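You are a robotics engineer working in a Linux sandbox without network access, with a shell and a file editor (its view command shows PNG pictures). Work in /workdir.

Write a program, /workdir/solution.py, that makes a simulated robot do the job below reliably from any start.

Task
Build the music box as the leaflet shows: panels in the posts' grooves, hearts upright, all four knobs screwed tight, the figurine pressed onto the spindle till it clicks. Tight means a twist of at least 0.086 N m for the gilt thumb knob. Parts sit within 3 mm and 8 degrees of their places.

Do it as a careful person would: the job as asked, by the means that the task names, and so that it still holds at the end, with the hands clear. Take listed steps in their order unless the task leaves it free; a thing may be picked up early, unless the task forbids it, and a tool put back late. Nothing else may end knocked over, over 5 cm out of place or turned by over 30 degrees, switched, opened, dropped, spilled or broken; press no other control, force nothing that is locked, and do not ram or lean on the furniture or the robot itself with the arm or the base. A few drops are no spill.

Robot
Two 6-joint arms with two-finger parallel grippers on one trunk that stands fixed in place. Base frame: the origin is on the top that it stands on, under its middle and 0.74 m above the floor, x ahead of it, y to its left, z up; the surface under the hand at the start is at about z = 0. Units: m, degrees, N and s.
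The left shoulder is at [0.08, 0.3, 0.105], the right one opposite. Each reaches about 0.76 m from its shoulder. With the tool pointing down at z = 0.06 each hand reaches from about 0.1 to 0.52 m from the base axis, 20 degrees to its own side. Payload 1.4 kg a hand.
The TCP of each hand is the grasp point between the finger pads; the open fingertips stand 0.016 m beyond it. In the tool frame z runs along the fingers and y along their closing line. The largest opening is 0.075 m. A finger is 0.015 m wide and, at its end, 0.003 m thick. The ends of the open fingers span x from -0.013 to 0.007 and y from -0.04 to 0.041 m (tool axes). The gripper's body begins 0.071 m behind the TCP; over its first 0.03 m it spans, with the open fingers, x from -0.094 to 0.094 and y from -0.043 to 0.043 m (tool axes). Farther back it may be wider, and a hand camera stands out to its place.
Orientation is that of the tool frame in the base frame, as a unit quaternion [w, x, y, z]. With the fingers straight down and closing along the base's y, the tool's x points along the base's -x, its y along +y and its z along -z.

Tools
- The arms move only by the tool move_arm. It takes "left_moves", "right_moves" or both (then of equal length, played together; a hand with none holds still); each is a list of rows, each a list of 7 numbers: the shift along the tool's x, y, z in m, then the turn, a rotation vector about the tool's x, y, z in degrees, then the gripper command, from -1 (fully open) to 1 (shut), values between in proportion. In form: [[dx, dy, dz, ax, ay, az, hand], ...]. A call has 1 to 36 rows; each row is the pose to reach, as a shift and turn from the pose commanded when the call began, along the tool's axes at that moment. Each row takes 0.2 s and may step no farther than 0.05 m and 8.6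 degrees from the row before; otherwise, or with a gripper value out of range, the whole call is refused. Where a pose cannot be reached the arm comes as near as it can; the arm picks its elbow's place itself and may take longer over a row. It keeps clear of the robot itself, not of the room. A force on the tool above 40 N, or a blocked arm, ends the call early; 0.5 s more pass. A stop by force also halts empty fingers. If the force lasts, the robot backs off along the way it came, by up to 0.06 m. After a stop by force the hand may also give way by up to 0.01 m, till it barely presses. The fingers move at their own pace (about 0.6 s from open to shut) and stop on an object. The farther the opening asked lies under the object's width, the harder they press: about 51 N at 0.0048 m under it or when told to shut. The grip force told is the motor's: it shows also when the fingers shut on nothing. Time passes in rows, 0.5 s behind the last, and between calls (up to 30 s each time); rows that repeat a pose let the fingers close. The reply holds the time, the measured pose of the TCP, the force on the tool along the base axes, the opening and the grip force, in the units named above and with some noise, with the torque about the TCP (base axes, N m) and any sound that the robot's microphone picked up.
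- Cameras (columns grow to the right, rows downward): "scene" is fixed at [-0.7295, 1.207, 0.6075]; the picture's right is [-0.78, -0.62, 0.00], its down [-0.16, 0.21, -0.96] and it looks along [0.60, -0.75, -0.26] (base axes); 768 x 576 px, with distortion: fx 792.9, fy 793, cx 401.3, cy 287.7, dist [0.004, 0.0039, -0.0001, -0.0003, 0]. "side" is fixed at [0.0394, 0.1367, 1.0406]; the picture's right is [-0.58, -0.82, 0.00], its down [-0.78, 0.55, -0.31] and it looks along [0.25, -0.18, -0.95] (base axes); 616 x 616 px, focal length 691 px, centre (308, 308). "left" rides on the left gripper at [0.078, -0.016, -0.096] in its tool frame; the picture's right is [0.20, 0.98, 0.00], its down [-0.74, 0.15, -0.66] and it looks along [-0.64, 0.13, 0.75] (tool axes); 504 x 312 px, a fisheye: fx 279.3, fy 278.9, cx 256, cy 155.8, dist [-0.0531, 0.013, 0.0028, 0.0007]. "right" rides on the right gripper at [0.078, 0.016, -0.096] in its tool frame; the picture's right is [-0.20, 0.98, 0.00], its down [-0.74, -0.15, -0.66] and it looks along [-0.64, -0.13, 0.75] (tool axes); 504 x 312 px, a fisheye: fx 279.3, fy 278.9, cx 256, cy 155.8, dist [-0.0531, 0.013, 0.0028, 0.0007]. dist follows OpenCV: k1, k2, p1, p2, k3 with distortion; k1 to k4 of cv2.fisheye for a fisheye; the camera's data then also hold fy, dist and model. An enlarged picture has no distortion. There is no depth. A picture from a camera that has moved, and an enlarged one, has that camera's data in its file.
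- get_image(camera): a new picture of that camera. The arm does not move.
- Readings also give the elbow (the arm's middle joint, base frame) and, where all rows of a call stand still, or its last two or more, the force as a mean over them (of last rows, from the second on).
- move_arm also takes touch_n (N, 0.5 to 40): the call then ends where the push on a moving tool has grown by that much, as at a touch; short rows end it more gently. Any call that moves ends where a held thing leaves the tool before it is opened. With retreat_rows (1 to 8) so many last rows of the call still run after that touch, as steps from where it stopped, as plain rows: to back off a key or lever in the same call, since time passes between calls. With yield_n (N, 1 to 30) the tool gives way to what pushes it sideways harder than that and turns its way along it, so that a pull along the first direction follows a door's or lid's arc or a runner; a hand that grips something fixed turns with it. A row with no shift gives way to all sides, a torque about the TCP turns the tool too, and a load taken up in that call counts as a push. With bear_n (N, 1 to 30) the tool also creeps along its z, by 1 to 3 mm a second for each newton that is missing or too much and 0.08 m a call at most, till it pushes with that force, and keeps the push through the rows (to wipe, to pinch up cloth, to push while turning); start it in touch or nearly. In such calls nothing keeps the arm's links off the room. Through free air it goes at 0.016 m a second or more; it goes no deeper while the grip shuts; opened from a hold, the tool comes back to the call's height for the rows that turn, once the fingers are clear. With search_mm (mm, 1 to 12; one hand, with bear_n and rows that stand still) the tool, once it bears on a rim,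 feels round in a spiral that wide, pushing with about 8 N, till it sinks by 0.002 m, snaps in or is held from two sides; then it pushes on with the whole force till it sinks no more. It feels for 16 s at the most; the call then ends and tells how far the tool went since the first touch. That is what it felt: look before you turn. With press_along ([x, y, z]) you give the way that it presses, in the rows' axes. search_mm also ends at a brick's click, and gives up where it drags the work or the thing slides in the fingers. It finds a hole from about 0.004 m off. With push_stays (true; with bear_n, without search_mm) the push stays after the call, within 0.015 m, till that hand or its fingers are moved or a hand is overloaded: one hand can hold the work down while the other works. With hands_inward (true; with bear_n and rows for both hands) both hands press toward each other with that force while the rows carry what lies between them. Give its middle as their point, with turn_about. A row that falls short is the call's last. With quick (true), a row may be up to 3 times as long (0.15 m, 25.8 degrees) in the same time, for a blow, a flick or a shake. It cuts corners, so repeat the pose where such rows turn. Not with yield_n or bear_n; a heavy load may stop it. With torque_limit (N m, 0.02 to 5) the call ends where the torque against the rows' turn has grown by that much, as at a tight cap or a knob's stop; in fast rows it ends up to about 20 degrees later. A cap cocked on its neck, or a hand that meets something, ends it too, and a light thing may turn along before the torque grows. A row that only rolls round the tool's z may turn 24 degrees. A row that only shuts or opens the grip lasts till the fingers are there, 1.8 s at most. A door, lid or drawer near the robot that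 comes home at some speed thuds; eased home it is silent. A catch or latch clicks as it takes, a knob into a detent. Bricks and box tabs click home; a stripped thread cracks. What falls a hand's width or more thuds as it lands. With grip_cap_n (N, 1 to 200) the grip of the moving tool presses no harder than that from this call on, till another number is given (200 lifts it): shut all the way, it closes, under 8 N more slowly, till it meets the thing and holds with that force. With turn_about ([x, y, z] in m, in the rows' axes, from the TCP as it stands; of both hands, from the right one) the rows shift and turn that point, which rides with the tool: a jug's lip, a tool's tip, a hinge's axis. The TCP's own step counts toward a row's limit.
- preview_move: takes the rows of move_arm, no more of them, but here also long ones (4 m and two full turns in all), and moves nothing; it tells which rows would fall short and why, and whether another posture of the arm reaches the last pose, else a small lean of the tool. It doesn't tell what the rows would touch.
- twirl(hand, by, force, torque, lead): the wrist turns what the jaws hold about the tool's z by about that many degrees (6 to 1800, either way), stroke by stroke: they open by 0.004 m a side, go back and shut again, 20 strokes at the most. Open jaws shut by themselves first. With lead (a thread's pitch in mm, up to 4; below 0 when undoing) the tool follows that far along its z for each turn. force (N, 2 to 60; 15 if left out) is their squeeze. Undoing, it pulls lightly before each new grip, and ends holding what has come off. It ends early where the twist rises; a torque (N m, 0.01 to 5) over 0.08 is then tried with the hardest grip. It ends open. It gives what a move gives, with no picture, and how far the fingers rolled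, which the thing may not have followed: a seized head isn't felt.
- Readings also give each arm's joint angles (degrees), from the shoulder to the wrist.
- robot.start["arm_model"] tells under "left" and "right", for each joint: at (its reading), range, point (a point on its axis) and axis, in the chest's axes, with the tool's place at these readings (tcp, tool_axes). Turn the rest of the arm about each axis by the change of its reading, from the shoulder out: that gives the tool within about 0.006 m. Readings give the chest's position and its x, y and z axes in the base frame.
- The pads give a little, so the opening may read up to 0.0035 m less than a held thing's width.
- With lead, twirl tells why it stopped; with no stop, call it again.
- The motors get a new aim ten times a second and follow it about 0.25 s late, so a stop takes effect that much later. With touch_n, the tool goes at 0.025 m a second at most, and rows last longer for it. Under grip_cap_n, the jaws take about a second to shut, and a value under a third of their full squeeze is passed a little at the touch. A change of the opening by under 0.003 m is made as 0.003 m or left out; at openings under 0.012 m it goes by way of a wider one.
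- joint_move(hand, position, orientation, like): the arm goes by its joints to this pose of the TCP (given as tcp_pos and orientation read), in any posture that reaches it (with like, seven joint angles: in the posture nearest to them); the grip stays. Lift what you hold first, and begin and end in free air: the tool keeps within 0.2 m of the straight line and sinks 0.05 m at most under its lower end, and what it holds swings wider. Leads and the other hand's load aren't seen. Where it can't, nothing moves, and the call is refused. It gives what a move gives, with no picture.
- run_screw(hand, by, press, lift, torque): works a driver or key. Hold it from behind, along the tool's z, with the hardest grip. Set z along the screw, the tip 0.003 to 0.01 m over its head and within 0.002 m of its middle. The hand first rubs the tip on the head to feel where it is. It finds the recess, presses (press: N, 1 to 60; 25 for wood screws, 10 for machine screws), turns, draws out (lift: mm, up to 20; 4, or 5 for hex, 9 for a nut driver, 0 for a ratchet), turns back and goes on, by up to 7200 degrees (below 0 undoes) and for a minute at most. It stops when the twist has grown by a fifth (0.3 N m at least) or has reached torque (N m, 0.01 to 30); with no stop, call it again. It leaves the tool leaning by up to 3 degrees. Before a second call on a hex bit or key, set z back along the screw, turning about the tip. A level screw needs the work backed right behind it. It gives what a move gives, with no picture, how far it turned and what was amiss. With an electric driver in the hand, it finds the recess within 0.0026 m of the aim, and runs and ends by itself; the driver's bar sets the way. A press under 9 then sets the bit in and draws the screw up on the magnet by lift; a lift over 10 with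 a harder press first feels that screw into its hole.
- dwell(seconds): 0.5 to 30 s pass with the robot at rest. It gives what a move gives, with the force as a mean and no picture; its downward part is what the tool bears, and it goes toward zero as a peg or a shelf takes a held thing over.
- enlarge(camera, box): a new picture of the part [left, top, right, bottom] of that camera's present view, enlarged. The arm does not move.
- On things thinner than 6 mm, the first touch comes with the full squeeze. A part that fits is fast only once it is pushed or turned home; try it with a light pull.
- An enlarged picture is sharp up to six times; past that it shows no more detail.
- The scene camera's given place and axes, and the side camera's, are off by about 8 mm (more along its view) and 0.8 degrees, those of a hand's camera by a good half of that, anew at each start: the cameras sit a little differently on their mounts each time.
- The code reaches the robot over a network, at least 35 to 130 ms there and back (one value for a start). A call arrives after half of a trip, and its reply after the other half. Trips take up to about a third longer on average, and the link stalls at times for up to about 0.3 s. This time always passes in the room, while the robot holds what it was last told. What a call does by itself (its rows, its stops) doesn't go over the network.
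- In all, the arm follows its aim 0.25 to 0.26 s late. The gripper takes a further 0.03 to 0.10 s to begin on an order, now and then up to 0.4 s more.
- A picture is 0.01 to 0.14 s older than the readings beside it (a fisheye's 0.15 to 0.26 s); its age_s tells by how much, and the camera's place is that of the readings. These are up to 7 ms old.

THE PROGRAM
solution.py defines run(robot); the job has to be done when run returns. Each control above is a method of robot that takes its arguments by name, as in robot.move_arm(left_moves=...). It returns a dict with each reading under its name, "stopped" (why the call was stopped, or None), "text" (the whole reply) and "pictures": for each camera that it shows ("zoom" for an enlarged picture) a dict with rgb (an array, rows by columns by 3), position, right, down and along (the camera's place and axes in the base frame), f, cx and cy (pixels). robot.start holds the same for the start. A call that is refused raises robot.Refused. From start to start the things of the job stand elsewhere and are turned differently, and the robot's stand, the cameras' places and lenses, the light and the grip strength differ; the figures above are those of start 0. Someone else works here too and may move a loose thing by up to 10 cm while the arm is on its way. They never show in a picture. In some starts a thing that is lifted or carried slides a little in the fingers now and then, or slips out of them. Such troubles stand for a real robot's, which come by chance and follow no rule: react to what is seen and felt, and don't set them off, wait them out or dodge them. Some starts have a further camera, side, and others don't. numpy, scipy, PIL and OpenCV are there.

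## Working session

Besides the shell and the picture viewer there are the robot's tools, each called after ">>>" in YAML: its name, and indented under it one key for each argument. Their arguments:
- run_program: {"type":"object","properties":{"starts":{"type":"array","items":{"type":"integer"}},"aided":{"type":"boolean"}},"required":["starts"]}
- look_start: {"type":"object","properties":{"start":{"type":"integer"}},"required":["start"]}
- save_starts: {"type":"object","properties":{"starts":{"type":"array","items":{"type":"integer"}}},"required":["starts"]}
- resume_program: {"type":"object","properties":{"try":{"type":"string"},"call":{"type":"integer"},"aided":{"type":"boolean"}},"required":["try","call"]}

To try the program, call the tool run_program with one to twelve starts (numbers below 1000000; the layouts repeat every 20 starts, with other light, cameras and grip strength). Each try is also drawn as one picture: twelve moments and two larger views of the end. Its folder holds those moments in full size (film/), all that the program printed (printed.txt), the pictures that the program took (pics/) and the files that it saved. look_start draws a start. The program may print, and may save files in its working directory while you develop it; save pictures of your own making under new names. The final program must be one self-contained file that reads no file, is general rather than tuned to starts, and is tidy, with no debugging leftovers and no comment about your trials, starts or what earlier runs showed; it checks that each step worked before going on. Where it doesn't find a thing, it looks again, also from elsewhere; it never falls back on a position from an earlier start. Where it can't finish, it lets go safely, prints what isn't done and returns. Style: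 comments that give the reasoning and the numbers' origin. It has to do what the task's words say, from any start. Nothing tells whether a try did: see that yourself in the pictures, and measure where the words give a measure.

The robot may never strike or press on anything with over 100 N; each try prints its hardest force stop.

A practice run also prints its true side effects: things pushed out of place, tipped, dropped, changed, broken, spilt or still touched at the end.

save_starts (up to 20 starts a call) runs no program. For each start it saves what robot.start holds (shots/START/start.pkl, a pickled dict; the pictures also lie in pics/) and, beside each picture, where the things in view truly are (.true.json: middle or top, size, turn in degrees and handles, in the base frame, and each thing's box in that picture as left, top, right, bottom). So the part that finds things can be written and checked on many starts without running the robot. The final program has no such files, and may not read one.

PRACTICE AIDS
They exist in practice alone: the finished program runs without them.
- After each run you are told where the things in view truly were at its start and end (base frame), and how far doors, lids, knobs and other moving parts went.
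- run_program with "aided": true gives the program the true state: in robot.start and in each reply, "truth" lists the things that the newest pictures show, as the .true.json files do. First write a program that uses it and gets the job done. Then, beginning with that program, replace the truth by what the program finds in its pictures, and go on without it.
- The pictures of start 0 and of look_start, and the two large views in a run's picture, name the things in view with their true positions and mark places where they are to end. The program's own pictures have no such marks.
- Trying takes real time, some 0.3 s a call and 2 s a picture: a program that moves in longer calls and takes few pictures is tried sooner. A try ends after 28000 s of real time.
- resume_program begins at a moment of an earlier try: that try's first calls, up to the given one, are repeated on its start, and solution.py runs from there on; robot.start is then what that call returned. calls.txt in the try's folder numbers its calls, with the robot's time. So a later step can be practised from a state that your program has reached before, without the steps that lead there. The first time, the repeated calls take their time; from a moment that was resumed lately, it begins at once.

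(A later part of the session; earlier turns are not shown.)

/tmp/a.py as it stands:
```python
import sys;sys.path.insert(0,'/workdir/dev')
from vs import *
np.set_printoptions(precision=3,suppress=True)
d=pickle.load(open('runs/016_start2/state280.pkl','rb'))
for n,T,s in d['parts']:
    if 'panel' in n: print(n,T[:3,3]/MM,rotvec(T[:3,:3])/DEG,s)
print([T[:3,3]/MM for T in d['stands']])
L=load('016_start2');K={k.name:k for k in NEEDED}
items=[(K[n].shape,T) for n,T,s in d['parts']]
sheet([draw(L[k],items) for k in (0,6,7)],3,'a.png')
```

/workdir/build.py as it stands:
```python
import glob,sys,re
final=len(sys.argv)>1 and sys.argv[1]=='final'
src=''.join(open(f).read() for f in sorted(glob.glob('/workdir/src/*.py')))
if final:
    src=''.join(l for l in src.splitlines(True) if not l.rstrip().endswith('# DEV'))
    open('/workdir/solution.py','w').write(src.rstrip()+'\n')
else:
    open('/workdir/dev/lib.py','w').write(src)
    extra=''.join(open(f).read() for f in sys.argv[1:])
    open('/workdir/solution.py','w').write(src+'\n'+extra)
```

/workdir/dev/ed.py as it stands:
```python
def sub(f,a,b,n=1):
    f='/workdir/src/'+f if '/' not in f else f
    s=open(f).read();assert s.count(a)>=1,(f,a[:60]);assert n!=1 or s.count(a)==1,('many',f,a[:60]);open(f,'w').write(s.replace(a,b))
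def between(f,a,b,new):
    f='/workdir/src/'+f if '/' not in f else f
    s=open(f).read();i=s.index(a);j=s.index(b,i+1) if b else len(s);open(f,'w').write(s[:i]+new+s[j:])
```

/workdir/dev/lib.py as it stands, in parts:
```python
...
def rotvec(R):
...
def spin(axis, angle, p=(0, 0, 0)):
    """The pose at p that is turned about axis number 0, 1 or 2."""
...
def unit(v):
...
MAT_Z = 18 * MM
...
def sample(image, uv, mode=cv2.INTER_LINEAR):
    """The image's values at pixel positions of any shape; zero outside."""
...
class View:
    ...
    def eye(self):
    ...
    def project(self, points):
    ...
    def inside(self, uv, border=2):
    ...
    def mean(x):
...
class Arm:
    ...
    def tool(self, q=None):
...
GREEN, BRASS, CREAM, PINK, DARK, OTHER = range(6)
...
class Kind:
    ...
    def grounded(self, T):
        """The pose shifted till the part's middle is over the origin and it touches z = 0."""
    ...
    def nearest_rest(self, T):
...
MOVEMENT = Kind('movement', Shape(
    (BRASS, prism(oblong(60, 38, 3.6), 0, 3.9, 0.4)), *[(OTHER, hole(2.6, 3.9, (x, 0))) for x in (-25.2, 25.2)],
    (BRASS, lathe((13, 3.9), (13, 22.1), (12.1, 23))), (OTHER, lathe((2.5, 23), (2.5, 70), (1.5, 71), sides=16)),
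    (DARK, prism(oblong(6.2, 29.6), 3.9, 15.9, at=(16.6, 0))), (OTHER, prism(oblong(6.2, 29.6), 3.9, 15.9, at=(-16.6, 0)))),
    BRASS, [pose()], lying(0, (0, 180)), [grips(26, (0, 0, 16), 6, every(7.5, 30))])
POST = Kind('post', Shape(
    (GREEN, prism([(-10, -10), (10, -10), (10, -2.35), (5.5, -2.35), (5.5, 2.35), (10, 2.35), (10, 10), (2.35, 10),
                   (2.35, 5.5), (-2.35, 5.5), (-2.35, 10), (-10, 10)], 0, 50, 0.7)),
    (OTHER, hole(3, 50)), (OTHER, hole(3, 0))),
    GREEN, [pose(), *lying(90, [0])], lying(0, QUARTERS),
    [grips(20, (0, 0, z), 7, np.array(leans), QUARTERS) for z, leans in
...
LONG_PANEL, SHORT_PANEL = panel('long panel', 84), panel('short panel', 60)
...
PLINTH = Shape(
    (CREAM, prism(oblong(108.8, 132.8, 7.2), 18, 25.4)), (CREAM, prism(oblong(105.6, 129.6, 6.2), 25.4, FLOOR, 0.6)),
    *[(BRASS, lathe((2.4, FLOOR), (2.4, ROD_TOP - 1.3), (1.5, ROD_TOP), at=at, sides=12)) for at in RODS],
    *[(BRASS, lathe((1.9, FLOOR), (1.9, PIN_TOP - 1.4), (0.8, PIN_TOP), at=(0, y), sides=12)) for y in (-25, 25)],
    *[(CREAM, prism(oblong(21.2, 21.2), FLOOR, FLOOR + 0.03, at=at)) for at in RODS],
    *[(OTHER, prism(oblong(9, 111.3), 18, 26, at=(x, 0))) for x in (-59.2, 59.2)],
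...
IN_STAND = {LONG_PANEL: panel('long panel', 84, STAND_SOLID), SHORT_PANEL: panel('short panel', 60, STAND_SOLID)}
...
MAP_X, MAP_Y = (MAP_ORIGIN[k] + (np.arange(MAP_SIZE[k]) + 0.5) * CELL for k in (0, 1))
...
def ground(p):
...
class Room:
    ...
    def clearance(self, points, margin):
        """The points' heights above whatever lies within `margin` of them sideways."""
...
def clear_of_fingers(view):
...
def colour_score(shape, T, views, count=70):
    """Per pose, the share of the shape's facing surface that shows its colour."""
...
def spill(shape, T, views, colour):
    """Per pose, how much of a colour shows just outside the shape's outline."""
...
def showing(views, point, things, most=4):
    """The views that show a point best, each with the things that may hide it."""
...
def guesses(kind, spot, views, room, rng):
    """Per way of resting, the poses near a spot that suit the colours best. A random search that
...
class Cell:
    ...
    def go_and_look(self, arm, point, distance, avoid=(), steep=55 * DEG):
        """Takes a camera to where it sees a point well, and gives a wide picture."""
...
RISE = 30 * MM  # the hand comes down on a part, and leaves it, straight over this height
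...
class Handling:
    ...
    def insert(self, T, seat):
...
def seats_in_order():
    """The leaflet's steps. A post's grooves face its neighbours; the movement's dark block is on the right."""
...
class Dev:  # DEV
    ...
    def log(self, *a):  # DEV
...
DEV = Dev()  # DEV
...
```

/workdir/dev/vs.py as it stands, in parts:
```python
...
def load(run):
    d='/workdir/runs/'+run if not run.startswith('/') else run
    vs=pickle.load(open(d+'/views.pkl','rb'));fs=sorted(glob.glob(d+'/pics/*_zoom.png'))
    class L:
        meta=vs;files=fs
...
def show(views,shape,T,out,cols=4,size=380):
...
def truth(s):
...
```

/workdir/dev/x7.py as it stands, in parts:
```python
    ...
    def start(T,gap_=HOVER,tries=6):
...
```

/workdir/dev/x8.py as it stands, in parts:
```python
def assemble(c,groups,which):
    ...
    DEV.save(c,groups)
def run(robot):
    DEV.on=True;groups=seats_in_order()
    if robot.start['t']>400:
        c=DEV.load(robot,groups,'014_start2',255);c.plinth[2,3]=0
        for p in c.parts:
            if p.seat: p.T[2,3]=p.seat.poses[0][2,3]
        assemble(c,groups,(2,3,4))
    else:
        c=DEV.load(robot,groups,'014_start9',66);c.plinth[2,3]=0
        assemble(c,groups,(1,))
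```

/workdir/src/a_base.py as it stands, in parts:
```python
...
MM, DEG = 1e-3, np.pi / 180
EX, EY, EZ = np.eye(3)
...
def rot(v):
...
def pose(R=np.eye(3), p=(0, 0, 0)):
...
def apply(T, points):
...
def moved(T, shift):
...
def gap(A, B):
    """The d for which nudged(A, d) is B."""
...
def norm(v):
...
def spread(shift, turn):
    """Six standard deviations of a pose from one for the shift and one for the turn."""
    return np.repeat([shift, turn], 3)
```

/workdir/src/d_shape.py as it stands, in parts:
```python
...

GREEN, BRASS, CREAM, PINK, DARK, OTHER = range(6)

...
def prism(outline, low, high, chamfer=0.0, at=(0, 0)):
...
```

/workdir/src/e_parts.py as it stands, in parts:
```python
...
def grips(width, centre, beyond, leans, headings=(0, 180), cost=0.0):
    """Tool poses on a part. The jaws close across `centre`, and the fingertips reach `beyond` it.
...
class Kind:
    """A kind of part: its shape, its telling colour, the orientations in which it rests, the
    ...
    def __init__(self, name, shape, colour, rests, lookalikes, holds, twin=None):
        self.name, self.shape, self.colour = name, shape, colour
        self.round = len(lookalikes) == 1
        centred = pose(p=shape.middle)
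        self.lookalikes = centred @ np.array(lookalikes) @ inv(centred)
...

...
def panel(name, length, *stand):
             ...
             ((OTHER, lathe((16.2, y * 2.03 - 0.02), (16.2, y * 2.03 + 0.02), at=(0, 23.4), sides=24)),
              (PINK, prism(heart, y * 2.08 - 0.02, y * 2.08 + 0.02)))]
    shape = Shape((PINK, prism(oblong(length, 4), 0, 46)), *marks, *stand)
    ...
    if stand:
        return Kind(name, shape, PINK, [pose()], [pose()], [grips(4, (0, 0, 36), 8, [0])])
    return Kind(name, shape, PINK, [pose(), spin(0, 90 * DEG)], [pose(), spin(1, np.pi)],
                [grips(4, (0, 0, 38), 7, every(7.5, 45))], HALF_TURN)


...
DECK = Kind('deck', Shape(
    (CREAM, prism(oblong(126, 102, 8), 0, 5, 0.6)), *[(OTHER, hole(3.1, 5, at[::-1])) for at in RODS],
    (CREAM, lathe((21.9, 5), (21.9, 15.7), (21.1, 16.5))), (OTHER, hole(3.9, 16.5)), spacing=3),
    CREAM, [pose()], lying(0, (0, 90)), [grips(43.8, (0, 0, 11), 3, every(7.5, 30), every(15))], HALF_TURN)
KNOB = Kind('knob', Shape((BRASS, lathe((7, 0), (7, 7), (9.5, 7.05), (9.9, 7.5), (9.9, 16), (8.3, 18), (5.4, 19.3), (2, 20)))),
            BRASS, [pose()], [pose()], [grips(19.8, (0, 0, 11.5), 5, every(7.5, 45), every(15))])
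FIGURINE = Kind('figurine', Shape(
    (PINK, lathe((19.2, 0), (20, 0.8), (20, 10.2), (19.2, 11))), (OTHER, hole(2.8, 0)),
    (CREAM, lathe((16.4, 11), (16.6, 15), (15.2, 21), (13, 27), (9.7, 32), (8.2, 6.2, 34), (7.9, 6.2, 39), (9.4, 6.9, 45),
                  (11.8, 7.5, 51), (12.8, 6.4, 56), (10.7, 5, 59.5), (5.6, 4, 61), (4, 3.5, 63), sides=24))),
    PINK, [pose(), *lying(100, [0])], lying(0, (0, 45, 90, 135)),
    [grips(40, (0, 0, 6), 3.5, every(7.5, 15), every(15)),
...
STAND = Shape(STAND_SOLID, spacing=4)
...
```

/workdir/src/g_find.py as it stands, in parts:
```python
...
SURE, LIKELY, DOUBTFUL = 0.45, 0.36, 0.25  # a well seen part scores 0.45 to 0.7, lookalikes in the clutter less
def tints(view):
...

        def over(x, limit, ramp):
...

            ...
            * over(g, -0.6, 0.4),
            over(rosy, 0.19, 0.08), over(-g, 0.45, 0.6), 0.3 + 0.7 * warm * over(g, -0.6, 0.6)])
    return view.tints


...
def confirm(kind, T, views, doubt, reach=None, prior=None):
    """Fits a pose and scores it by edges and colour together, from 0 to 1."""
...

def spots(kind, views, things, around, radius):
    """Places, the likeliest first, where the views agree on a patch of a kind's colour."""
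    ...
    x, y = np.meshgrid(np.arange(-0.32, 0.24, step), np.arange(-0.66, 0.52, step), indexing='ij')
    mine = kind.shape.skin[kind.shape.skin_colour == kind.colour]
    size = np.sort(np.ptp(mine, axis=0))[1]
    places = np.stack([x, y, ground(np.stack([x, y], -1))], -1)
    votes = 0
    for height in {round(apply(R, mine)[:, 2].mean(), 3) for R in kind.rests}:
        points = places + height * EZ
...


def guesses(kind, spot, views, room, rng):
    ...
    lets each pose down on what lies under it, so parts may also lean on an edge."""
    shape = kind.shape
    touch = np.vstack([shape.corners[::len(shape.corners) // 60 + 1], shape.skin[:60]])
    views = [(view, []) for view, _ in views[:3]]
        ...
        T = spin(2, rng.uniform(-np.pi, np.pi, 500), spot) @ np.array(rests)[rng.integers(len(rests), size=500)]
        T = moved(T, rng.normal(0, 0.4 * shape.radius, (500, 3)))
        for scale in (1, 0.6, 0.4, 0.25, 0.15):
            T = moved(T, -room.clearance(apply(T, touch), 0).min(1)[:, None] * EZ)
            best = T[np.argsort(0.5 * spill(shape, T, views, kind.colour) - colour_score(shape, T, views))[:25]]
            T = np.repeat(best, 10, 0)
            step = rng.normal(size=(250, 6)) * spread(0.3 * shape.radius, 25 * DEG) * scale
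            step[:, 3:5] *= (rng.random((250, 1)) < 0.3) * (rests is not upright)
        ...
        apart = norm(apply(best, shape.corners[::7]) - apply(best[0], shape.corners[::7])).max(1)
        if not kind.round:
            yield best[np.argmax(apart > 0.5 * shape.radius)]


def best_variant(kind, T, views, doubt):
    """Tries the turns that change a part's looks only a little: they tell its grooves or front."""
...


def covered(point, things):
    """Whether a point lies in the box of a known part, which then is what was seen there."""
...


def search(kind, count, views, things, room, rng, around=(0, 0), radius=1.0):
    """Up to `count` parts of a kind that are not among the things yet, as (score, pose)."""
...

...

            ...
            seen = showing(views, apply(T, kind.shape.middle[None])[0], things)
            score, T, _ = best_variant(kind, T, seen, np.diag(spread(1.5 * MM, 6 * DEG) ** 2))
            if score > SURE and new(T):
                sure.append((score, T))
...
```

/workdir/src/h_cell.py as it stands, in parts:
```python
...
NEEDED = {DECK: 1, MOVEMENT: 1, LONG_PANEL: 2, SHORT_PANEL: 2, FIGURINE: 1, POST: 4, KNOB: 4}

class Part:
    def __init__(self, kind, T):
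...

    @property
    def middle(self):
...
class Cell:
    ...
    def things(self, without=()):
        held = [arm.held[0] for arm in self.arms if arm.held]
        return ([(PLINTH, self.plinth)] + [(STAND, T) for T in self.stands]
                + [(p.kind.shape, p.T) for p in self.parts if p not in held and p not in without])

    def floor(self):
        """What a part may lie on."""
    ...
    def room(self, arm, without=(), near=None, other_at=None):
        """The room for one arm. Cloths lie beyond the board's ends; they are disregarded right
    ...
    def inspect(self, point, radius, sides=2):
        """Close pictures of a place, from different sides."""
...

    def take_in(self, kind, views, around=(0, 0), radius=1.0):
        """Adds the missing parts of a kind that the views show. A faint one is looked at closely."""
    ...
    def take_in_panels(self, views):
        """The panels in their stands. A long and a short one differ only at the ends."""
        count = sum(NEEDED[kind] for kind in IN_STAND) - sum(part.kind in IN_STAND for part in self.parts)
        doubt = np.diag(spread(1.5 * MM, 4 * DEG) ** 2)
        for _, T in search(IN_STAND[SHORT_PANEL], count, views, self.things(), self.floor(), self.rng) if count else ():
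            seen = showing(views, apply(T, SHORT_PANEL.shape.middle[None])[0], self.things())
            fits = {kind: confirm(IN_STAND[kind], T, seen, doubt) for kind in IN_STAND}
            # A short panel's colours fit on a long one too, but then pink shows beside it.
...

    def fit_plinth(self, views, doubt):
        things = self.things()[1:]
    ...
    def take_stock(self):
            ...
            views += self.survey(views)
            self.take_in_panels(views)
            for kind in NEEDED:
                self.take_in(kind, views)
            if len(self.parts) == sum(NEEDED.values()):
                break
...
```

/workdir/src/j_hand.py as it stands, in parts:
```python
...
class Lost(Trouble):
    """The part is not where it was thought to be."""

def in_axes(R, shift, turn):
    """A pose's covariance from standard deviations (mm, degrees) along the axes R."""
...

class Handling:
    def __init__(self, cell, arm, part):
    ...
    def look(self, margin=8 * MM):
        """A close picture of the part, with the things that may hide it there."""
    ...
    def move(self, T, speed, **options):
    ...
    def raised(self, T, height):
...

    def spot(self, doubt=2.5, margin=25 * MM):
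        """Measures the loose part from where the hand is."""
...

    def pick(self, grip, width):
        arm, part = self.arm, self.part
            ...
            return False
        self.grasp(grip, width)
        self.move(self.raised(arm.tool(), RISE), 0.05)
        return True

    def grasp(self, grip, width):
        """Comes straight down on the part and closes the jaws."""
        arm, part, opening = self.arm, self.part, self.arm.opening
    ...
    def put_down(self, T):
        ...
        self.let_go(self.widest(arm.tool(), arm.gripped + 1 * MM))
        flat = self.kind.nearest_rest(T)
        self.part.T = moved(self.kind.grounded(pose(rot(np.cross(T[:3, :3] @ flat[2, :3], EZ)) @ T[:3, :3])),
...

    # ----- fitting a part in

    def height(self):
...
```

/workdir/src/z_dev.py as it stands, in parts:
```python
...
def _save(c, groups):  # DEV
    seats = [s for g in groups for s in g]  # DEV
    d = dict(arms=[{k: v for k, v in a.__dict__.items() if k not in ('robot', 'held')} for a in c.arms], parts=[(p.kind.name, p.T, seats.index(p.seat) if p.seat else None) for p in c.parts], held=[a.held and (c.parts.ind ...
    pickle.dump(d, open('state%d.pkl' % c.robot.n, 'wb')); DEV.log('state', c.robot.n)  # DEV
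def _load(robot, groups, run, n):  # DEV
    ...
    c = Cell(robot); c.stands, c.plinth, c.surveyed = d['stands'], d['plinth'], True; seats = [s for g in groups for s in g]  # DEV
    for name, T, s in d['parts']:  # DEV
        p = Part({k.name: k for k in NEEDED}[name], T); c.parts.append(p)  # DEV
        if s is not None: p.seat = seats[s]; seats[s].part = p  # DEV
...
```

View /workdir/v/a.png

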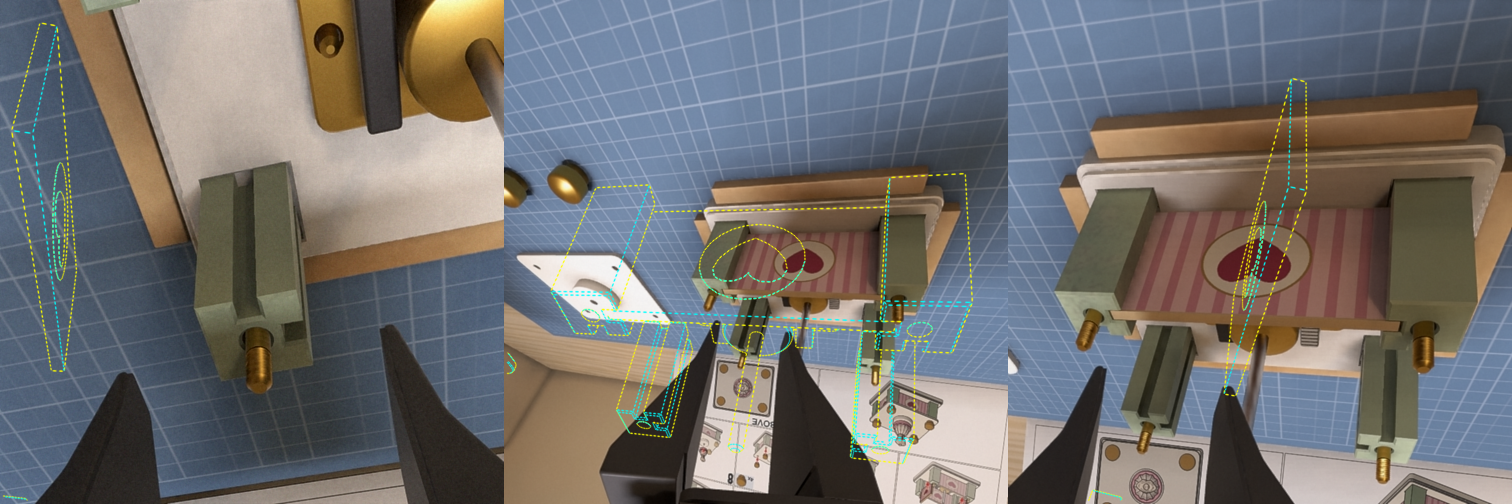

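```bash
cd /workdir && python3 - <<'E'
import sys;sys.path.insert(0,'/workdir/dev')
from ed import *
sub('/workdir/dev/vs.py',"fs=sorted(glob.glob(d+'/pics/*_zoom.png'))","fs=sorted(glob.glob(d+'/pics/*_zoom.png'),key=lambda f:int(f.split('/')[-1].split('_')[0]))[-len(vs):]")
E
cat dev/f1.py dev/sim.py dev/both.sh; ls runs/016_start2/pics | head -20; python3 /tmp/a.py >/dev/null
```

```text
from vs import *
import time,os
rng=np.random.default_rng(0)
H=np.float32(ground(np.stack(np.meshgrid(MAP_X,MAP_Y,indexing='ij'),-1)))
for s in [int(a) for a in sys.argv[1:]] or (1,3,4,5,6,10,12,16):
    V=load('009_start%d'%s);views=[V[k] for k in range(16)]
    for h in ('left','right'):
        c=np.median([v.board_colour for v in views if v.name==h and v.blue.mean()>.15],0)
        for v in views:
            if v.name==h:v.board_colour=c
    P=pickle.load(open('poses%d.pkl'%s,'rb'));things=[(PLINTH,pose())];t=time.time();line=''
    for kind,n in ((DECK,1),(MOVEMENT,1),(LONG_PANEL,2),(SHORT_PANEL,2),(FIGURINE,1),(POST,4),(KNOB,4)):
        kind=IN_STAND.get(kind,kind);res=search(kind,n+int('X' in os.environ),views,things,Room(H,things[:1]),rng);line+=' | '+kind.name[:5]
        for i,(sc,T) in enumerate(res):
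            m=apply(T,kind.shape.middle[None])[0]
            e,U=min(((norm(apply(U,kind.shape.middle[None])[0]-m),U) for nm,U in P if nm==kind.name),key=lambda r:r[0])
            tw={POST:[pose(),pose(p=(0,0,.05))@pose(rot(np.pi*unit(EX+EY)))],MOVEMENT:[pose()]}.get(kind,[pose(),spin(2,np.pi)])
            a=angle_between(T[:3,2],U[:3,2]) if kind is KNOB else min(norm(gap(T@w,U)[3:]) for w in tw)
            line+=' %s%.2f'%('' if i<n else 'X',sc)+('' if e<1.5*MM and a<4*DEG else '(%.0fmm %.0fd)'%(e/MM,a/DEG))
            if i<n:things.append((kind.shape,T))
        if len(res)<n: line+=' MISSING'
    print(s,'%.1fs'%(time.time()-t),line,flush=True)
# offline planner test on true layouts
from vs import *
from lay import centre
import time,os
class R:
    def __init__(s,n): s.start=pickle.load(open('/workdir/shots/%d/start.pkl'%n,'rb'))
def cell_for(n):
    c=Cell(R(n));c.surveyed=True;ce=centre(n)
    for a in c.arms: a.x[:3]=a.foot[:3,3]-ce
    for k,p,yaw,tilt in truth(n):
        if k is FIGURINE and n!=10: Rr=spin(2,yaw*DEG)@spin(1,tilt*DEG)
        elif tilt>5: Rr=spin(2,yaw*DEG)@spin(0,-tilt*DEG)
        else: Rr=spin(2,yaw*DEG)
        T=moved(Rr,p-apply(Rr,k.shape.middle[None])[0])
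        if k is FIGURINE:
            low=apply(T,k.shape.corners);T=moved(T,(ground(low)-low[:,2]).max()*EZ)
        c.parts.append(Part(k,T))
        if k in IN_STAND: c.stands.append(T)
    return c
if __name__=='__main__':
  for n in map(int,sys.argv[1:]):
    c=cell_for(n);line='%d:'%n;t=time.time()
    for group in seats_in_order():
        for seat in group:
            parts=[p for p in c.parts if p.kind is seat.kind and p.seat is None];line+=' |'+seat.kind.name[0]
            if not parts: line+='-';continue
            part=parts[0]
            for k in range(5):
                try: tot,arm,g,w,T,s=plan(c,part,[seat])
                except Trouble: line+=' FAIL';break
                lean=lambda P:angle_between((P@g)[:3,2],-EZ)/DEG
                line+=' %s%d>%d'%(arm.name[0].upper(),lean(part.T),lean(T));part.T=T if s or T[2,2]<.9 or part.kind is not FIGURINE else spin(2,0,T[:3,3]*(1,1,0)+MAT_Z*EZ)
                if s: break
            part.seat=seat;part.T=seat.poses[0] if not s else part.T
    print(line if 'A' in os.environ else line[:3]+''.join('|'+x for x in line.split('|') if x[0]=='f' or 'FAIL' in x or x.count('>')>1),'%.0fs'%(time.time()-t),flush=True)
cd /workdir/dev; export OPENBLAS_NUM_THREADS=1
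python3 $1 $2 > /tmp/a.txt 2>&1 & python3 $1 $3 > /tmp/b.txt 2>&1; wait; cat /tmp/a.txt /tmp/b.txt
294_zoom.json
294_zoom.png
297_zoom.json
297_zoom.png
300_zoom.json
300_zoom.png
303_zoom.json
303_zoom.png
304_zoom.json
304_zoom.png
317_zoom.json
317_zoom.png
319_zoom.json
319_zoom.png
320_zoom.json
320_zoom.png
322_zoom.json
322_zoom.png
```

View /workdir/v/a.png

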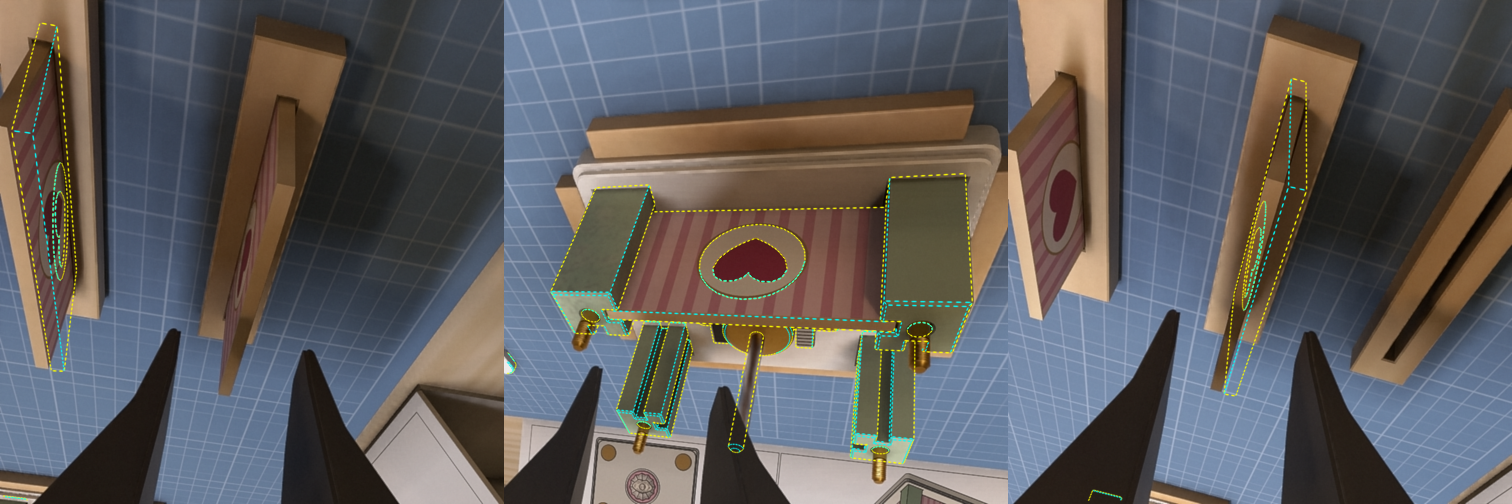

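```bash
cd /workdir && cat > /tmp/e.py <<'E'
import sys;sys.path.insert(0,'/workdir/dev')
from ed import *
between('j_hand.py','def in_axes(','class Handling','')
sub('g_find.py','''def spots(kind''','''def laid_flat(kind, T):
    """The pose nearest to T in which the part rests flat on the board or table."""
    middle = apply(T, kind.shape.middle[None])[0]
    R = rot(np.cross(T[:3, :3] @ kind.nearest_rest(T)[2, :3], EZ)) @ T[:3, :3]
    return moved(kind.grounded(pose(R)), np.r_[middle[:2], ground(middle)])


def best_fit(kind, T, views, doubt, turns):
    """Fits a loose part that is within `doubt` mm of T: resting flat, as most do, and free to lean.
    It also tries the turns that change its looks only a little: they tell its grooves or front."""
    flat, results = laid_flat(kind, T), []
    if norm(apply(flat, kind.shape.corners) - apply(T, kind.shape.corners)).max() < 9 * MM:
        covariance = in_axes(np.eye(3), (doubt, doubt, 0.4), (0.7, 0.7, 3 * doubt))
        score, found, _ = confirm(kind, flat, views, covariance)
        results.append((score + 0.04, found, covariance))
    covariance = in_axes(np.eye(3), [doubt] * 3, [3 * doubt] * 3)
    results.append((*confirm(kind, T, views, covariance)[:2], covariance))
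    _, T, covariance = max(results, key=lambda result: result[0])
    results = [confirm(kind, T @ turn, views, covariance, 1.5 * MM)[:2] for turn in turns]
    return max(results, key=lambda result: result[0] + 0.02 * (result is results[0]))


def spots(kind''')
between('g_find.py','def best_variant(','def covered(','')
sub('g_find.py','''            score, T, _ = best_variant(kind, T, seen, np.diag(spread(1.5 * MM, 6 * DEG) ** 2))
''','''            score, T = best_fit(kind, T, seen, 2, kind.lookalikes)
''')
sub('a_base.py','''    return np.repeat([shift, turn], 3)
''','''    return np.repeat([shift, turn], 3)


def in_axes(R, shift, turn):
    """A pose's covariance from standard deviations (mm, degrees) along the axes R."""
    axes = np.kron(np.eye(2), R[:3, :3]) * np.r_[np.multiply(shift, MM), np.multiply(turn, DEG)]
    return axes @ axes.T
''')
between('j_hand.py','    def spot(self','    def pick(self','''    def spot(self):
        """Measures the loose part from where the hand is."""
        part = self.part
        turns = self.kind.lookalikes if self.kind in (POST, MOVEMENT) else [pose()]
        score, T = best_fit(self.kind, part.T, self.look(25 * MM), 2.5, turns)
        DEV.log('spot', self.kind.name, '%.2f' % score, gap(part.T, T) / spread(MM, DEG))  # DEV
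        if score < DOUBTFUL:
            raise Lost(f'the {self.kind.name} is not seen where it was')
        part.T = T

''')
between('j_hand.py','        flat = self.kind.nearest_rest(T)','\n    # ----- fitting','''        self.part.T = laid_flat(self.kind, self.part.T)
''')
sub('h_cell.py','''        doubt = np.diag(spread(1.5 * MM, 4 * DEG) ** 2)
''','')
sub('h_cell.py','confirm(IN_STAND[kind], T, seen, doubt)','best_fit(IN_STAND[kind], T, seen, 1.5, [pose()])')
E
python3 /tmp/e.py; python3 build.py dev/x8.py
cat > dev/f3.py <<'E'
# offline test of take_in on recorded surveys
from vs import *
import time,os,lib
from lay import centre
class R:
    def __init__(s,n): s.start=pickle.load(open('/workdir/shots/%d/start.pkl'%(n%20),'rb'))
for run in sys.argv[1:]:
    s=int(run.split('start')[1]);V=load(run);views=[V[k] for k in range(16)]
    for h in ('left','right'):
        c=np.median([v.board_colour for v in views if v.name==h and v.blue.mean()>.15],0)
        for v in views:
            if v.name==h:v.board_colour=c
    c=Cell(R(s));out=[];c.inspect=lambda *a,**k:(out.append('INSPECT'),views)[1];t=time.time()
    DEV.log=lambda *a:out.append(' '.join(str(x) for x in a)) if 'V' in os.environ else None
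    c.take_in_panels(views)
    if 'A' in os.environ:
        for kind in NEEDED: c.take_in(kind,views)
    tr=truth(s);line=''
    for p in c.parts:
        e,k,tilt=min(((norm(q-p.middle),k,tilt) for k,q,y,tilt in tr),key=lambda r:r[0])
        line+=' %s%s'%(p.kind.name[0],'' if k is p.kind and e<2.5*MM and (abs(np.arccos(abs(p.T[2,2]))/DEG-min(tilt,180-tilt))<4) else '(%s %.0fmm %.0f/%.0f)'%(k.name[0],e/MM,np.arccos(p.T[2,2])/DEG,tilt))
    print(run,'%.0fs'%(time.time()-t),line,*out,sep='\n   ' if 'V' in os.environ else ' ',flush=True)
E
sh dev/both.sh f3.py "009_start1 009_start3 009_start4 009_start5 009_start6 013_start2 014_start2" "009_start10 009_start12 009_start16 013_start9 014_start9 012_start2 012_start9"
```

```text
009_start1 6s  s l s
009_start3 5s  l
009_start4 5s  l s
009_start5 5s  l s
009_start6 3s  s l l s
013_start2 5s  s l s
014_start2 2s  s l l s
009_start10 6s  s l s
009_start12 5s  l s s
009_start16 4s  l s s
013_start9 4s  l s s
014_start9 5s  s s l(l 12mm 0/0)
Traceback (most recent call last):
  File "/workdir/dev/f3.py", line 8, in <module>
    s=int(run.split('start')[1]);V=load(run);views=[V[k] for k in range(16)]
                                                    ~^^^
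  File "/workdir/dev/vs.py", line 11, in __getitem__
    m=vs[k];v=View(dict(rgb=cv2.imread(fs[k])[...,::-1],f=m['f'],cx=m['cx'],cy=m['cy']),m['T']);v.tool=m['tool'];v.board_colour=m.get('board',v.board_colour);v.width=m['width'];v.m=m;v.carried=[];v.n=k;v.name=m['hand'];v.information=np.eye(6) if m['located'] else None;return v
      ~~^^^
IndexError: list index out of range
```

```bash
cd /workdir && cat > dev/f4.py <<'E'
from vs import *
import time,os,lib
rng=np.random.default_rng(0)
H=np.float32(ground(np.stack(np.meshgrid(MAP_X,MAP_Y,indexing='ij'),-1)))
for run in sys.argv[1:]:
    s=int(run.split('start')[1]);V=load(run);views=[V[k] for k in range(16)]
    for h in ('left','right'):
        c=np.median([v.board_colour for v in views if v.name==h and v.blue.mean()>.15],0)
        for v in views:
            if v.name==h:v.board_colour=c
    things=[(PLINTH,pose())];room=Room(H,things);print(run)
    tr=[(k,q) for k,q,y,t in truth(s) if k in IN_STAND]
    for k,q in tr:
        T=spin(2,np.pi/2,q-(0,0,.023));seen=showing(views,q,things)
        print('  true',k.name[0],(q/MM).round(),*['%s %.2f sp %.2f'%(kk.name[0],best_fit(IN_STAND[kk],T,seen,1.5,[pose()])[0],spill(kk.shape,T,seen,PINK)) for kk in IN_STAND],[v.n for v,_ in seen])
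    for spot in itertools.islice(spots(IN_STAND[SHORT_PANEL],views,things,(0,0),1),9):
        seen=showing(views,spot,things);line=''
        for kk in IN_STAND:
            kind=IN_STAND[kk]
            for T in guesses(kind,spot,seen,room,rng):
                sc,U=best_fit(kind,T,seen,3,[pose()]);line+=' | %s c%.2f s%.2f %s %d'%(kk.name[0],colour_score(kind.shape,T,seen),sc,(U[:2,3]/MM).round(),rotvec(U[:3,:3])[2]/DEG%180)
        print('  ',(spot[:2]/MM).round(),line)
E
sh dev/both.sh f4.py "009_start3" "014_start9" | cut -c1-190
```

```text
009_start3
  true l [ 75. 310.  41.] l 0.62 sp 0.44 s 0.54 sp 0.57 [13, 1, 9, 11]
  true l [ 15. 310.  41.] l 0.71 sp 0.38 s 0.62 sp 0.49 [1, 9, 10, 11]
  true s [-45. 310.  41.] l 0.49 sp 0.36 s 0.62 sp 0.44 [9, 1, 11, 10]
  true s [-105.  310.   41.] l 0.51 sp 0.44 s 0.67 sp 0.50 [9, 12, 13, 11]
   [  20. -380.]  | l c0.83 s0.02 [  56. -508.] 141 | s c0.88 s0.03 [  52. -501.] 136
   [-108.  324.]  | l c0.82 s0.51 [-105.  310.] 89 | s c0.93 s0.04 [-221.  380.] 67
   [-12. 512.]  | l c0.87 s0.03 [ 20. 523.] 76 | s c0.87 s0.02 [ 87. 539.] 58
   [ 76. 336.]  | l c0.85 s0.59 [ 75. 310.] 89 | s c0.86 s0.35 [ 75. 318.] 89
   [-152.  512.]  | l c0.89 s0.03 [-176.  437.] 108 | s c0.91 s0.03 [-184.  436.] 91
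   [-44. 300.]  | l c0.75 s0.24 [-103.  336.] 95 | s c0.90 s0.67 [-105.  310.] 89
   [-68. 484.]  | l c0.88 s0.02 [-198.  461.] 18 | s c0.91 s0.01 [-175.  463.] 168
   [-108.  292.]  | l c0.83 s0.01 [-210.  266.] 34 | s c0.90 s0.02 [-207.  324.] 44
   [ 76. 284.]  | l c0.87 s0.62 [ 75. 310.] 90 | s c0.84 s0.55 [ 75. 310.] 90
014_start9
  true l [ 75. 310.  41.] l 0.55 sp 0.43 s 0.50 sp 0.54 [1, 13, 10, 9]
  true l [ 15. 310.  41.] l 0.66 sp 0.38 s 0.59 sp 0.47 [1, 9, 10, 15]
  true s [-45. 310.  41.] l 0.46 sp 0.47 s 0.57 sp 0.51 [1, 9, 13, 12]
  true s [-105.  310.   41.] l 0.52 sp 0.36 s 0.67 sp 0.44 [9, 11, 12, 13]
   [ -72. -408.]  | l c0.89 s0.07 [-118. -483.] 38 | s c0.92 s0.07 [-136. -471.] 41
   [-100.  300.]  | l c0.82 s0.52 [-105.  310.] 89 | s c0.92 s0.01 [-205.  316.] 78
   [-152.  508.]  | l c0.89 s0.03 [-178.  427.] 98 | s c0.91 s0.07 [-87. 436.] 179
   [ 76. 336.]  | l c0.84 s0.53 [ 75. 310.] 89 | s c0.84 s0.49 [ 75. 310.] 89
   [-16. 504.]  | l c0.80 s0.01 [ 99. 454.] 31 | s c0.85 s0.01 [ 52. 446.] 29
   [ 76. 284.]  | l c0.84 s0.53 [ 75. 310.] 89 | s c0.67 s0.07 [ 43. 341.] 168
   [ 16. 336.]  | l c0.85 s0.68 [ 15. 310.] 89 | s c0.85 s0.42 [ 15. 318.] 89
   [-72. 480.]  | l c0.88 s0.21 [-38. 432.] 179 | s c0.90 s0.20 [-64. 432.] 0
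   [-100.  332.]  | l c0.82 s0.52 [-105.  310.] 89 | s c0.93 s0.17 [-170.  362.] 90
```

```bash
cd /workdir && cat > /tmp/a.py <<'E'
import sys;sys.path.insert(0,'/workdir/dev')
from vs import *
np.set_printoptions(precision=2,suppress=True)
for run in "009_start1 009_start3 009_start4 009_start5 009_start6 013_start2 009_start10 009_start12 009_start16 013_start9".split():
    s=int(run.split('start')[1]);V=load(run);views=[V[k] for k in range(8,16)]+[V[1]]
    views=[v for v in views if v.name=='left']
    c=np.median([v.board_colour for v in views if v.blue.mean()>.15],0)
    H=[];S=[]
    for k,q,y,t in truth(s):
        if k in IN_STAND:
            T=spin(2,np.pi/2,q-(0,0,.023))
            for v in views:
                r,g,b=np.moveaxis(np.log(v.soft+2)-c,-1,0);rosy=r-g-(g-b)/2
                for L,P in ((H,[(0,0,24),(4,0,26),(-4,0,26)]),(S,[(22,0,30),(-22,0,30),(26,0,36),(-26,0,36)])):
                    P=apply(T,np.array(P)*MM)
                    if abs(unit(v.eye-P[0])[0])>0.25 and norm(v.eye-P[0])<.35:
                        uv=v.project(P);ok=v.inside(uv)&(sample(clear_of_fingers(v),uv)>.5);L+=list(sample(np.float32(rosy),uv)[ok])
    print(run,len(H),np.percentile(H,[10,25,50,90]),np.percentile(S,[10,50,90,98]))
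E
python3 /tmp/a.py
```

```text
009_start1 43 [0.59 0.96 1.1  1.2 ] [0.3  0.39 0.46 0.51]
009_start3 31 [1.02 1.15 1.23 1.34] [0.32 0.41 0.51 0.53]
009_start4 27 [0.91 1.13 1.18 1.3 ] [0.31 0.37 0.43 0.47]
009_start5 33 [1.03 1.09 1.14 1.21] [0.3  0.38 0.48 0.53]
009_start6 24 [0.44 0.7  1.08 1.21] [0.31 0.39 0.49 0.51]
013_start2 36 [0.54 0.9  1.16 1.3 ] [0.31 0.39 0.5  0.52]
009_start10 36 [0.91 1.02 1.1  1.24] [0.32 0.38 0.49 0.53]
009_start12 27 [0.44 0.84 1.13 1.21] [0.27 0.36 0.46 0.48]
009_start16 36 [0.47 0.99 1.06 1.1 ] [0.29 0.35 0.45 0.48]
013_start9 30 [0.38 0.59 1.11 1.19] [0.28 0.35 0.45 0.49]
```

```bash
cd /workdir && cat > /tmp/e.py <<'E'
import sys;sys.path.insert(0,'/workdir/dev')
from ed import *
sub('d_shape.py','GREEN, BRASS, CREAM, PINK, DARK, OTHER = range(6)','GREEN, BRASS, CREAM, PINK, RED, DARK, OTHER = range(7)')
sub('g_find.py','over(rosy, 0.19, 0.08), over(-g, 0.45, 0.6), 0.3','over(rosy, 0.19, 0.08), over(rosy, 0.72, 0.25), over(-g, 0.45, 0.6),\n            0.3')
sub('e_parts.py','(PINK, prism(heart,','(RED, prism(heart,')
sub('e_parts.py','Kind(name, shape, PINK, [pose()], [pose()], [grips(4','Kind(name, shape, RED, [pose()], [pose()], [grips(4')
sub('e_parts.py','Kind(name, shape, PINK, [pose(), spin(0','Kind(name, shape, RED, [pose(), spin(0')
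sub('e_parts.py','''        self.round = len(lookalikes) == 1
''','''        self.telling = shape.skin[shape.skin_colour == colour]
        self.round = len(lookalikes) == 1
''')
sub('g_find.py','''    mine = kind.shape.skin[kind.shape.skin_colour == kind.colour]
    size = np.sort(np.ptp(mine, axis=0))[1]''','''    size = np.sort(np.ptp(kind.telling, axis=0))[1]''')
sub('g_find.py','apply(R, mine)[:, 2]','apply(R, kind.telling)[:, 2]')
sub('g_find.py','''            best = T[np.argsort(0.5 * spill(shape, T, views, kind.colour) - colour_score(shape, T, views))[:25]]
''','''            astray = norm(apply(T, kind.telling).mean(1)[:, :2] - spot[:2]) > size + 6 * MM
            best = T[np.argsort(astray + 0.5 * spill(shape, T, views, kind.colour) - colour_score(shape, T, views))[:25]]
''')
sub('g_find.py','''    shape = kind.shape
    touch''','''    shape, size = kind.shape, np.ptp(kind.telling, axis=0).max() / 2
    touch''')
sub('g_find.py','rng.normal(0, 0.4 * shape.radius, (500, 3))','rng.normal(0, 0.5 * size, (500, 3))')
sub('g_find.py','spread(0.3 * shape.radius, 25 * DEG)','spread(0.4 * size, 25 * DEG)')
sub('g_find.py','''        if not kind.round:
            yield best[np''','''        if len(kind.lookalikes) > 1 or kind.colour == RED:
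            yield best[np''')
between('g_find.py','def search(',None,'''def search(family, count, views, things, room, rng, around=(0, 0), radius=1.0):
    """Up to `count` parts that are not among the things yet, as (score, pose, kind). The kinds of
    a family look so much alike that only the last fit tells them apart."""
    things, sure, unsure, first = list(things), [], [], family[0]

    def new(T):
        afloat = abs(room.clearance(apply(T, first.shape.corners), 0).min()) > 12 * MM
        return not afloat and not covered(apply(T, first.shape.middle[None])[0], things)

    for spot in itertools.islice(spots(first, views, things, around, radius), 2 * count + 24):
        seen = showing(views, spot, things)
        rough = [confirm(first, T, seen, np.diag(spread(3 * MM, 12 * DEG) ** 2), 0.2 * first.shape.radius)
                 for T in guesses(first, spot, seen, room, rng) if new(T) and colour_score(first.shape, T, seen) > 0.45]
        if rough:
            T = max(rough, key=lambda result: result[0])[1]
            seen = showing(views, apply(T, first.shape.middle[None])[0], things)
            found = score, T, kind = max(((*best_fit(kind, T, seen, 2, kind.lookalikes), kind) for kind in family),
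                                         key=lambda result: result[0])
            if score > SURE and new(T):
                sure.append(found)
                things.append((kind.shape, T))
            elif score > DOUBTFUL:
                unsure.append(found)
        if len(sure) == count:
            break
    for score, T, kind in sorted(unsure, key=lambda result: -result[0]):
        if len(sure) < count and new(T):
            sure.append((score, T, kind))
            things.append((kind.shape, T))
    return sure
''')
between('h_cell.py','class Part:','    @property','''# Panels are sought in their stands first; a bare one has been dropped.
FAMILIES = [list(IN_STAND.values()), [DECK], [MOVEMENT], [FIGURINE], [POST], [KNOB], list(IN_STAND)]
BARE = {in_stand: kind for kind, in_stand in IN_STAND.items()}


class Part:
    def __init__(self, kind, T):
        self.kind, self.T, self.seat = BARE.get(kind, kind), T, None
        self.stand = T if kind in BARE else None

''')
sub('h_cell.py','''        return ([(PLINTH, self.plinth)] + [(STAND, T) for T in self.stands]
''','''        stands = self.stands + [p.stand for p in self.parts if p.stand is not None]
        return ([(PLINTH, self.plinth)] + [(STAND, T) for T in stands]
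''')
between('h_cell.py','    def take_in(self','    def fit_plinth','''    def missing(self, kind):
        kind = BARE.get(kind, kind)
        return NEEDED[kind] - sum(part.kind is kind for part in self.parts)

    def take_in(self, views, around=(0, 0), radius=1.0):
        """Adds the missing parts that the views show. A faint one is looked at closely."""
        for family in FAMILIES:
            count = sum(map(self.missing, family))
            for score, T, kind in search(family, count, views, self.things(), self.floor(), self.rng, around, radius) if count else ():
                middle = apply(T, kind.shape.middle[None])[0]
                DEV.log('found', kind.name, '%.2f' % score, middle / MM)  # DEV
                if score < SURE:
                    close = self.inspect(middle, 2 * kind.shape.radius + 0.02)
                    score, T, kind = max(search(family, 1, close, self.things(), self.floor(), self.rng, middle, 0.04)
                                         or [(0, T, kind)])
                    DEV.log('  closely %.2f' % score)  # DEV
                if score > LIKELY and self.missing(kind):
                    self.parts.append(Part(kind, T))

''')
sub('h_cell.py','''            self.take_in_panels(views)
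            for kind in NEEDED:
                self.take_in(kind, views)
            if len(self.parts) == sum(NEEDED.values()):''','''            self.take_in(views)
            if not any(map(self.missing, NEEDED)):''')
sub('h_cell.py','''            count = sum(map(self.missing, family))
            for score, T, kind in search(family, count, views, self.things(), self.floor(), self.rng, around, radius) if count else ():
''','''            count = sum(map(self.missing, family))
            if not count:
                continue
            for score, T, kind in search(family, count, views, self.things(), self.floor(), self.rng, around, radius):
''')
sub('/workdir/dev/f3.py','''    c.take_in_panels(views)
    if 'A' in os.environ:
        for kind in NEEDED: c.take_in(kind,views)
''','''    c.take_in(views)
''')
sub('z_dev.py',"seats.index(p.seat) if p.seat else None) for","seats.index(p.seat) if p.seat else None, p.stand) for")
sub('z_dev.py',"for name, T, s in d['parts']:  # DEV","for name, T, s, *st in d['parts']:  # DEV")
sub('z_dev.py',"c.parts.append(p)  # DEV","c.parts.append(p); p.stand = st[0] if st else None  # DEV")
E
python3 /tmp/e.py; python3 build.py dev/x8.py
sh dev/both.sh f3.py "009_start1 009_start3 009_start4 009_start5 009_start6 013_start2 014_start2" "009_start10 009_start12 009_start16 013_start9 014_start9"
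```

```text
009_start1 7s  l s s l d m f p p p p k k k k
009_start3 7s  s l l s d m f p p p p k k k k
009_start4 11s  s l s l d m f p p p p k k k k INSPECT
009_start5 8s  s s l l d m f p p p p k k k k
009_start6 10s  l l s s d m f p p p p k k k k
013_start2 6s  s s l l d m f p p p p k k k k
014_start2 9s  s l s l d m f p p p p k k k k INSPECT
009_start10 14s  s s l l d m f p p p p k k k k INSPECT
009_start12 6s  s l l s d m f p p p p k k k k
009_start16 16s  s l s l d f p p p k k k k INSPECT
013_start9 6s  l s l s d m f p p p p k k k k
014_start9 11s  s s l l d m f p p p p k k k k INSPECT
```

```bash
cd /workdir/dev && V=1 python3 f3.py 009_start16 | grep -v "knob\|panel"; python3 - <<'E'
from vs import *
for k,q,y,t in truth(16):
    if k in (POST,MOVEMENT): print(k.name,(q/MM).round(),y,t)
E
cd /workdir; python3 - <<'E'
import sys;sys.path.insert(0,'/workdir/dev')
from ed import *
between('/workdir/dev/x8.py','def run(',None,'''def run(robot):
    DEV.on=True;groups=seats_in_order()
    c=DEV.load(robot,groups,'016_start2',280)
    c.parts=[p for p in c.parts if p.seat or p.kind not in IN_STAND];c.stands=c.stands[1:2]
    arm=c.arms[1];vs=[]
    for x in (-0.1,0.0,0.05): vs.append(c.go_and_look(arm,np.array([x,.31,MAT_Z]),0.22,[v.eye for v in vs]))
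    c.take_in(vs)
    assemble(c,groups,(2,3,4))
''')
sub('j_hand.py','''        self.grasp(grip, width)
        self.move(self.raised(arm.tool(), RISE), 0.05)
''','''        self.grasp(grip, width)
        if part.stand is not None:
            self.cell.stands.append(part.stand)
            part.stand = None
        self.move(self.raised(arm.tool(), RISE), 0.05)
''')
sub('j_hand.py','''        score, T = best_fit(self.kind, part.T, self.look(25 * MM), 2.5, turns)''','''        score, T = best_fit(self.kind, part.T, self.look(25 * MM), 2.5, turns)''')
E
python3 build.py dev/x8.py; grep -n "^280 " runs/016_start2/calls.txt; tail -2 runs/016_start2/calls.txt
```

```text
009_start16
   19s
    s l s l d f p p p k k k k
   found deck 0.61 [  86.2 -252.7   26. ]
   found movement 0.44 [ 43.2 191.4  53.5]
   INSPECT
     closely 0.00
   found figurine 0.60 [ -58.  -361.9   34.1]
   found post 0.48 [ -6.8 205.3  42.9]
   found post 0.60 [-81.9 -54.8  42.6]
   found post 0.60 [133.2  -4.7  42.6]
movement [ 43. 191.  54.] -93.0 0
post [ -7. 205.  43.] 5.0 0
post [133.  -5.  43.] -158.0 0
post [-192.  176.   10.] -84.0 90
post [-82. -55.  43.] 44.0 0
280:280 554.8 s enlarge
281 558.8 s move_arm
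282 558.9 s enlarge
```

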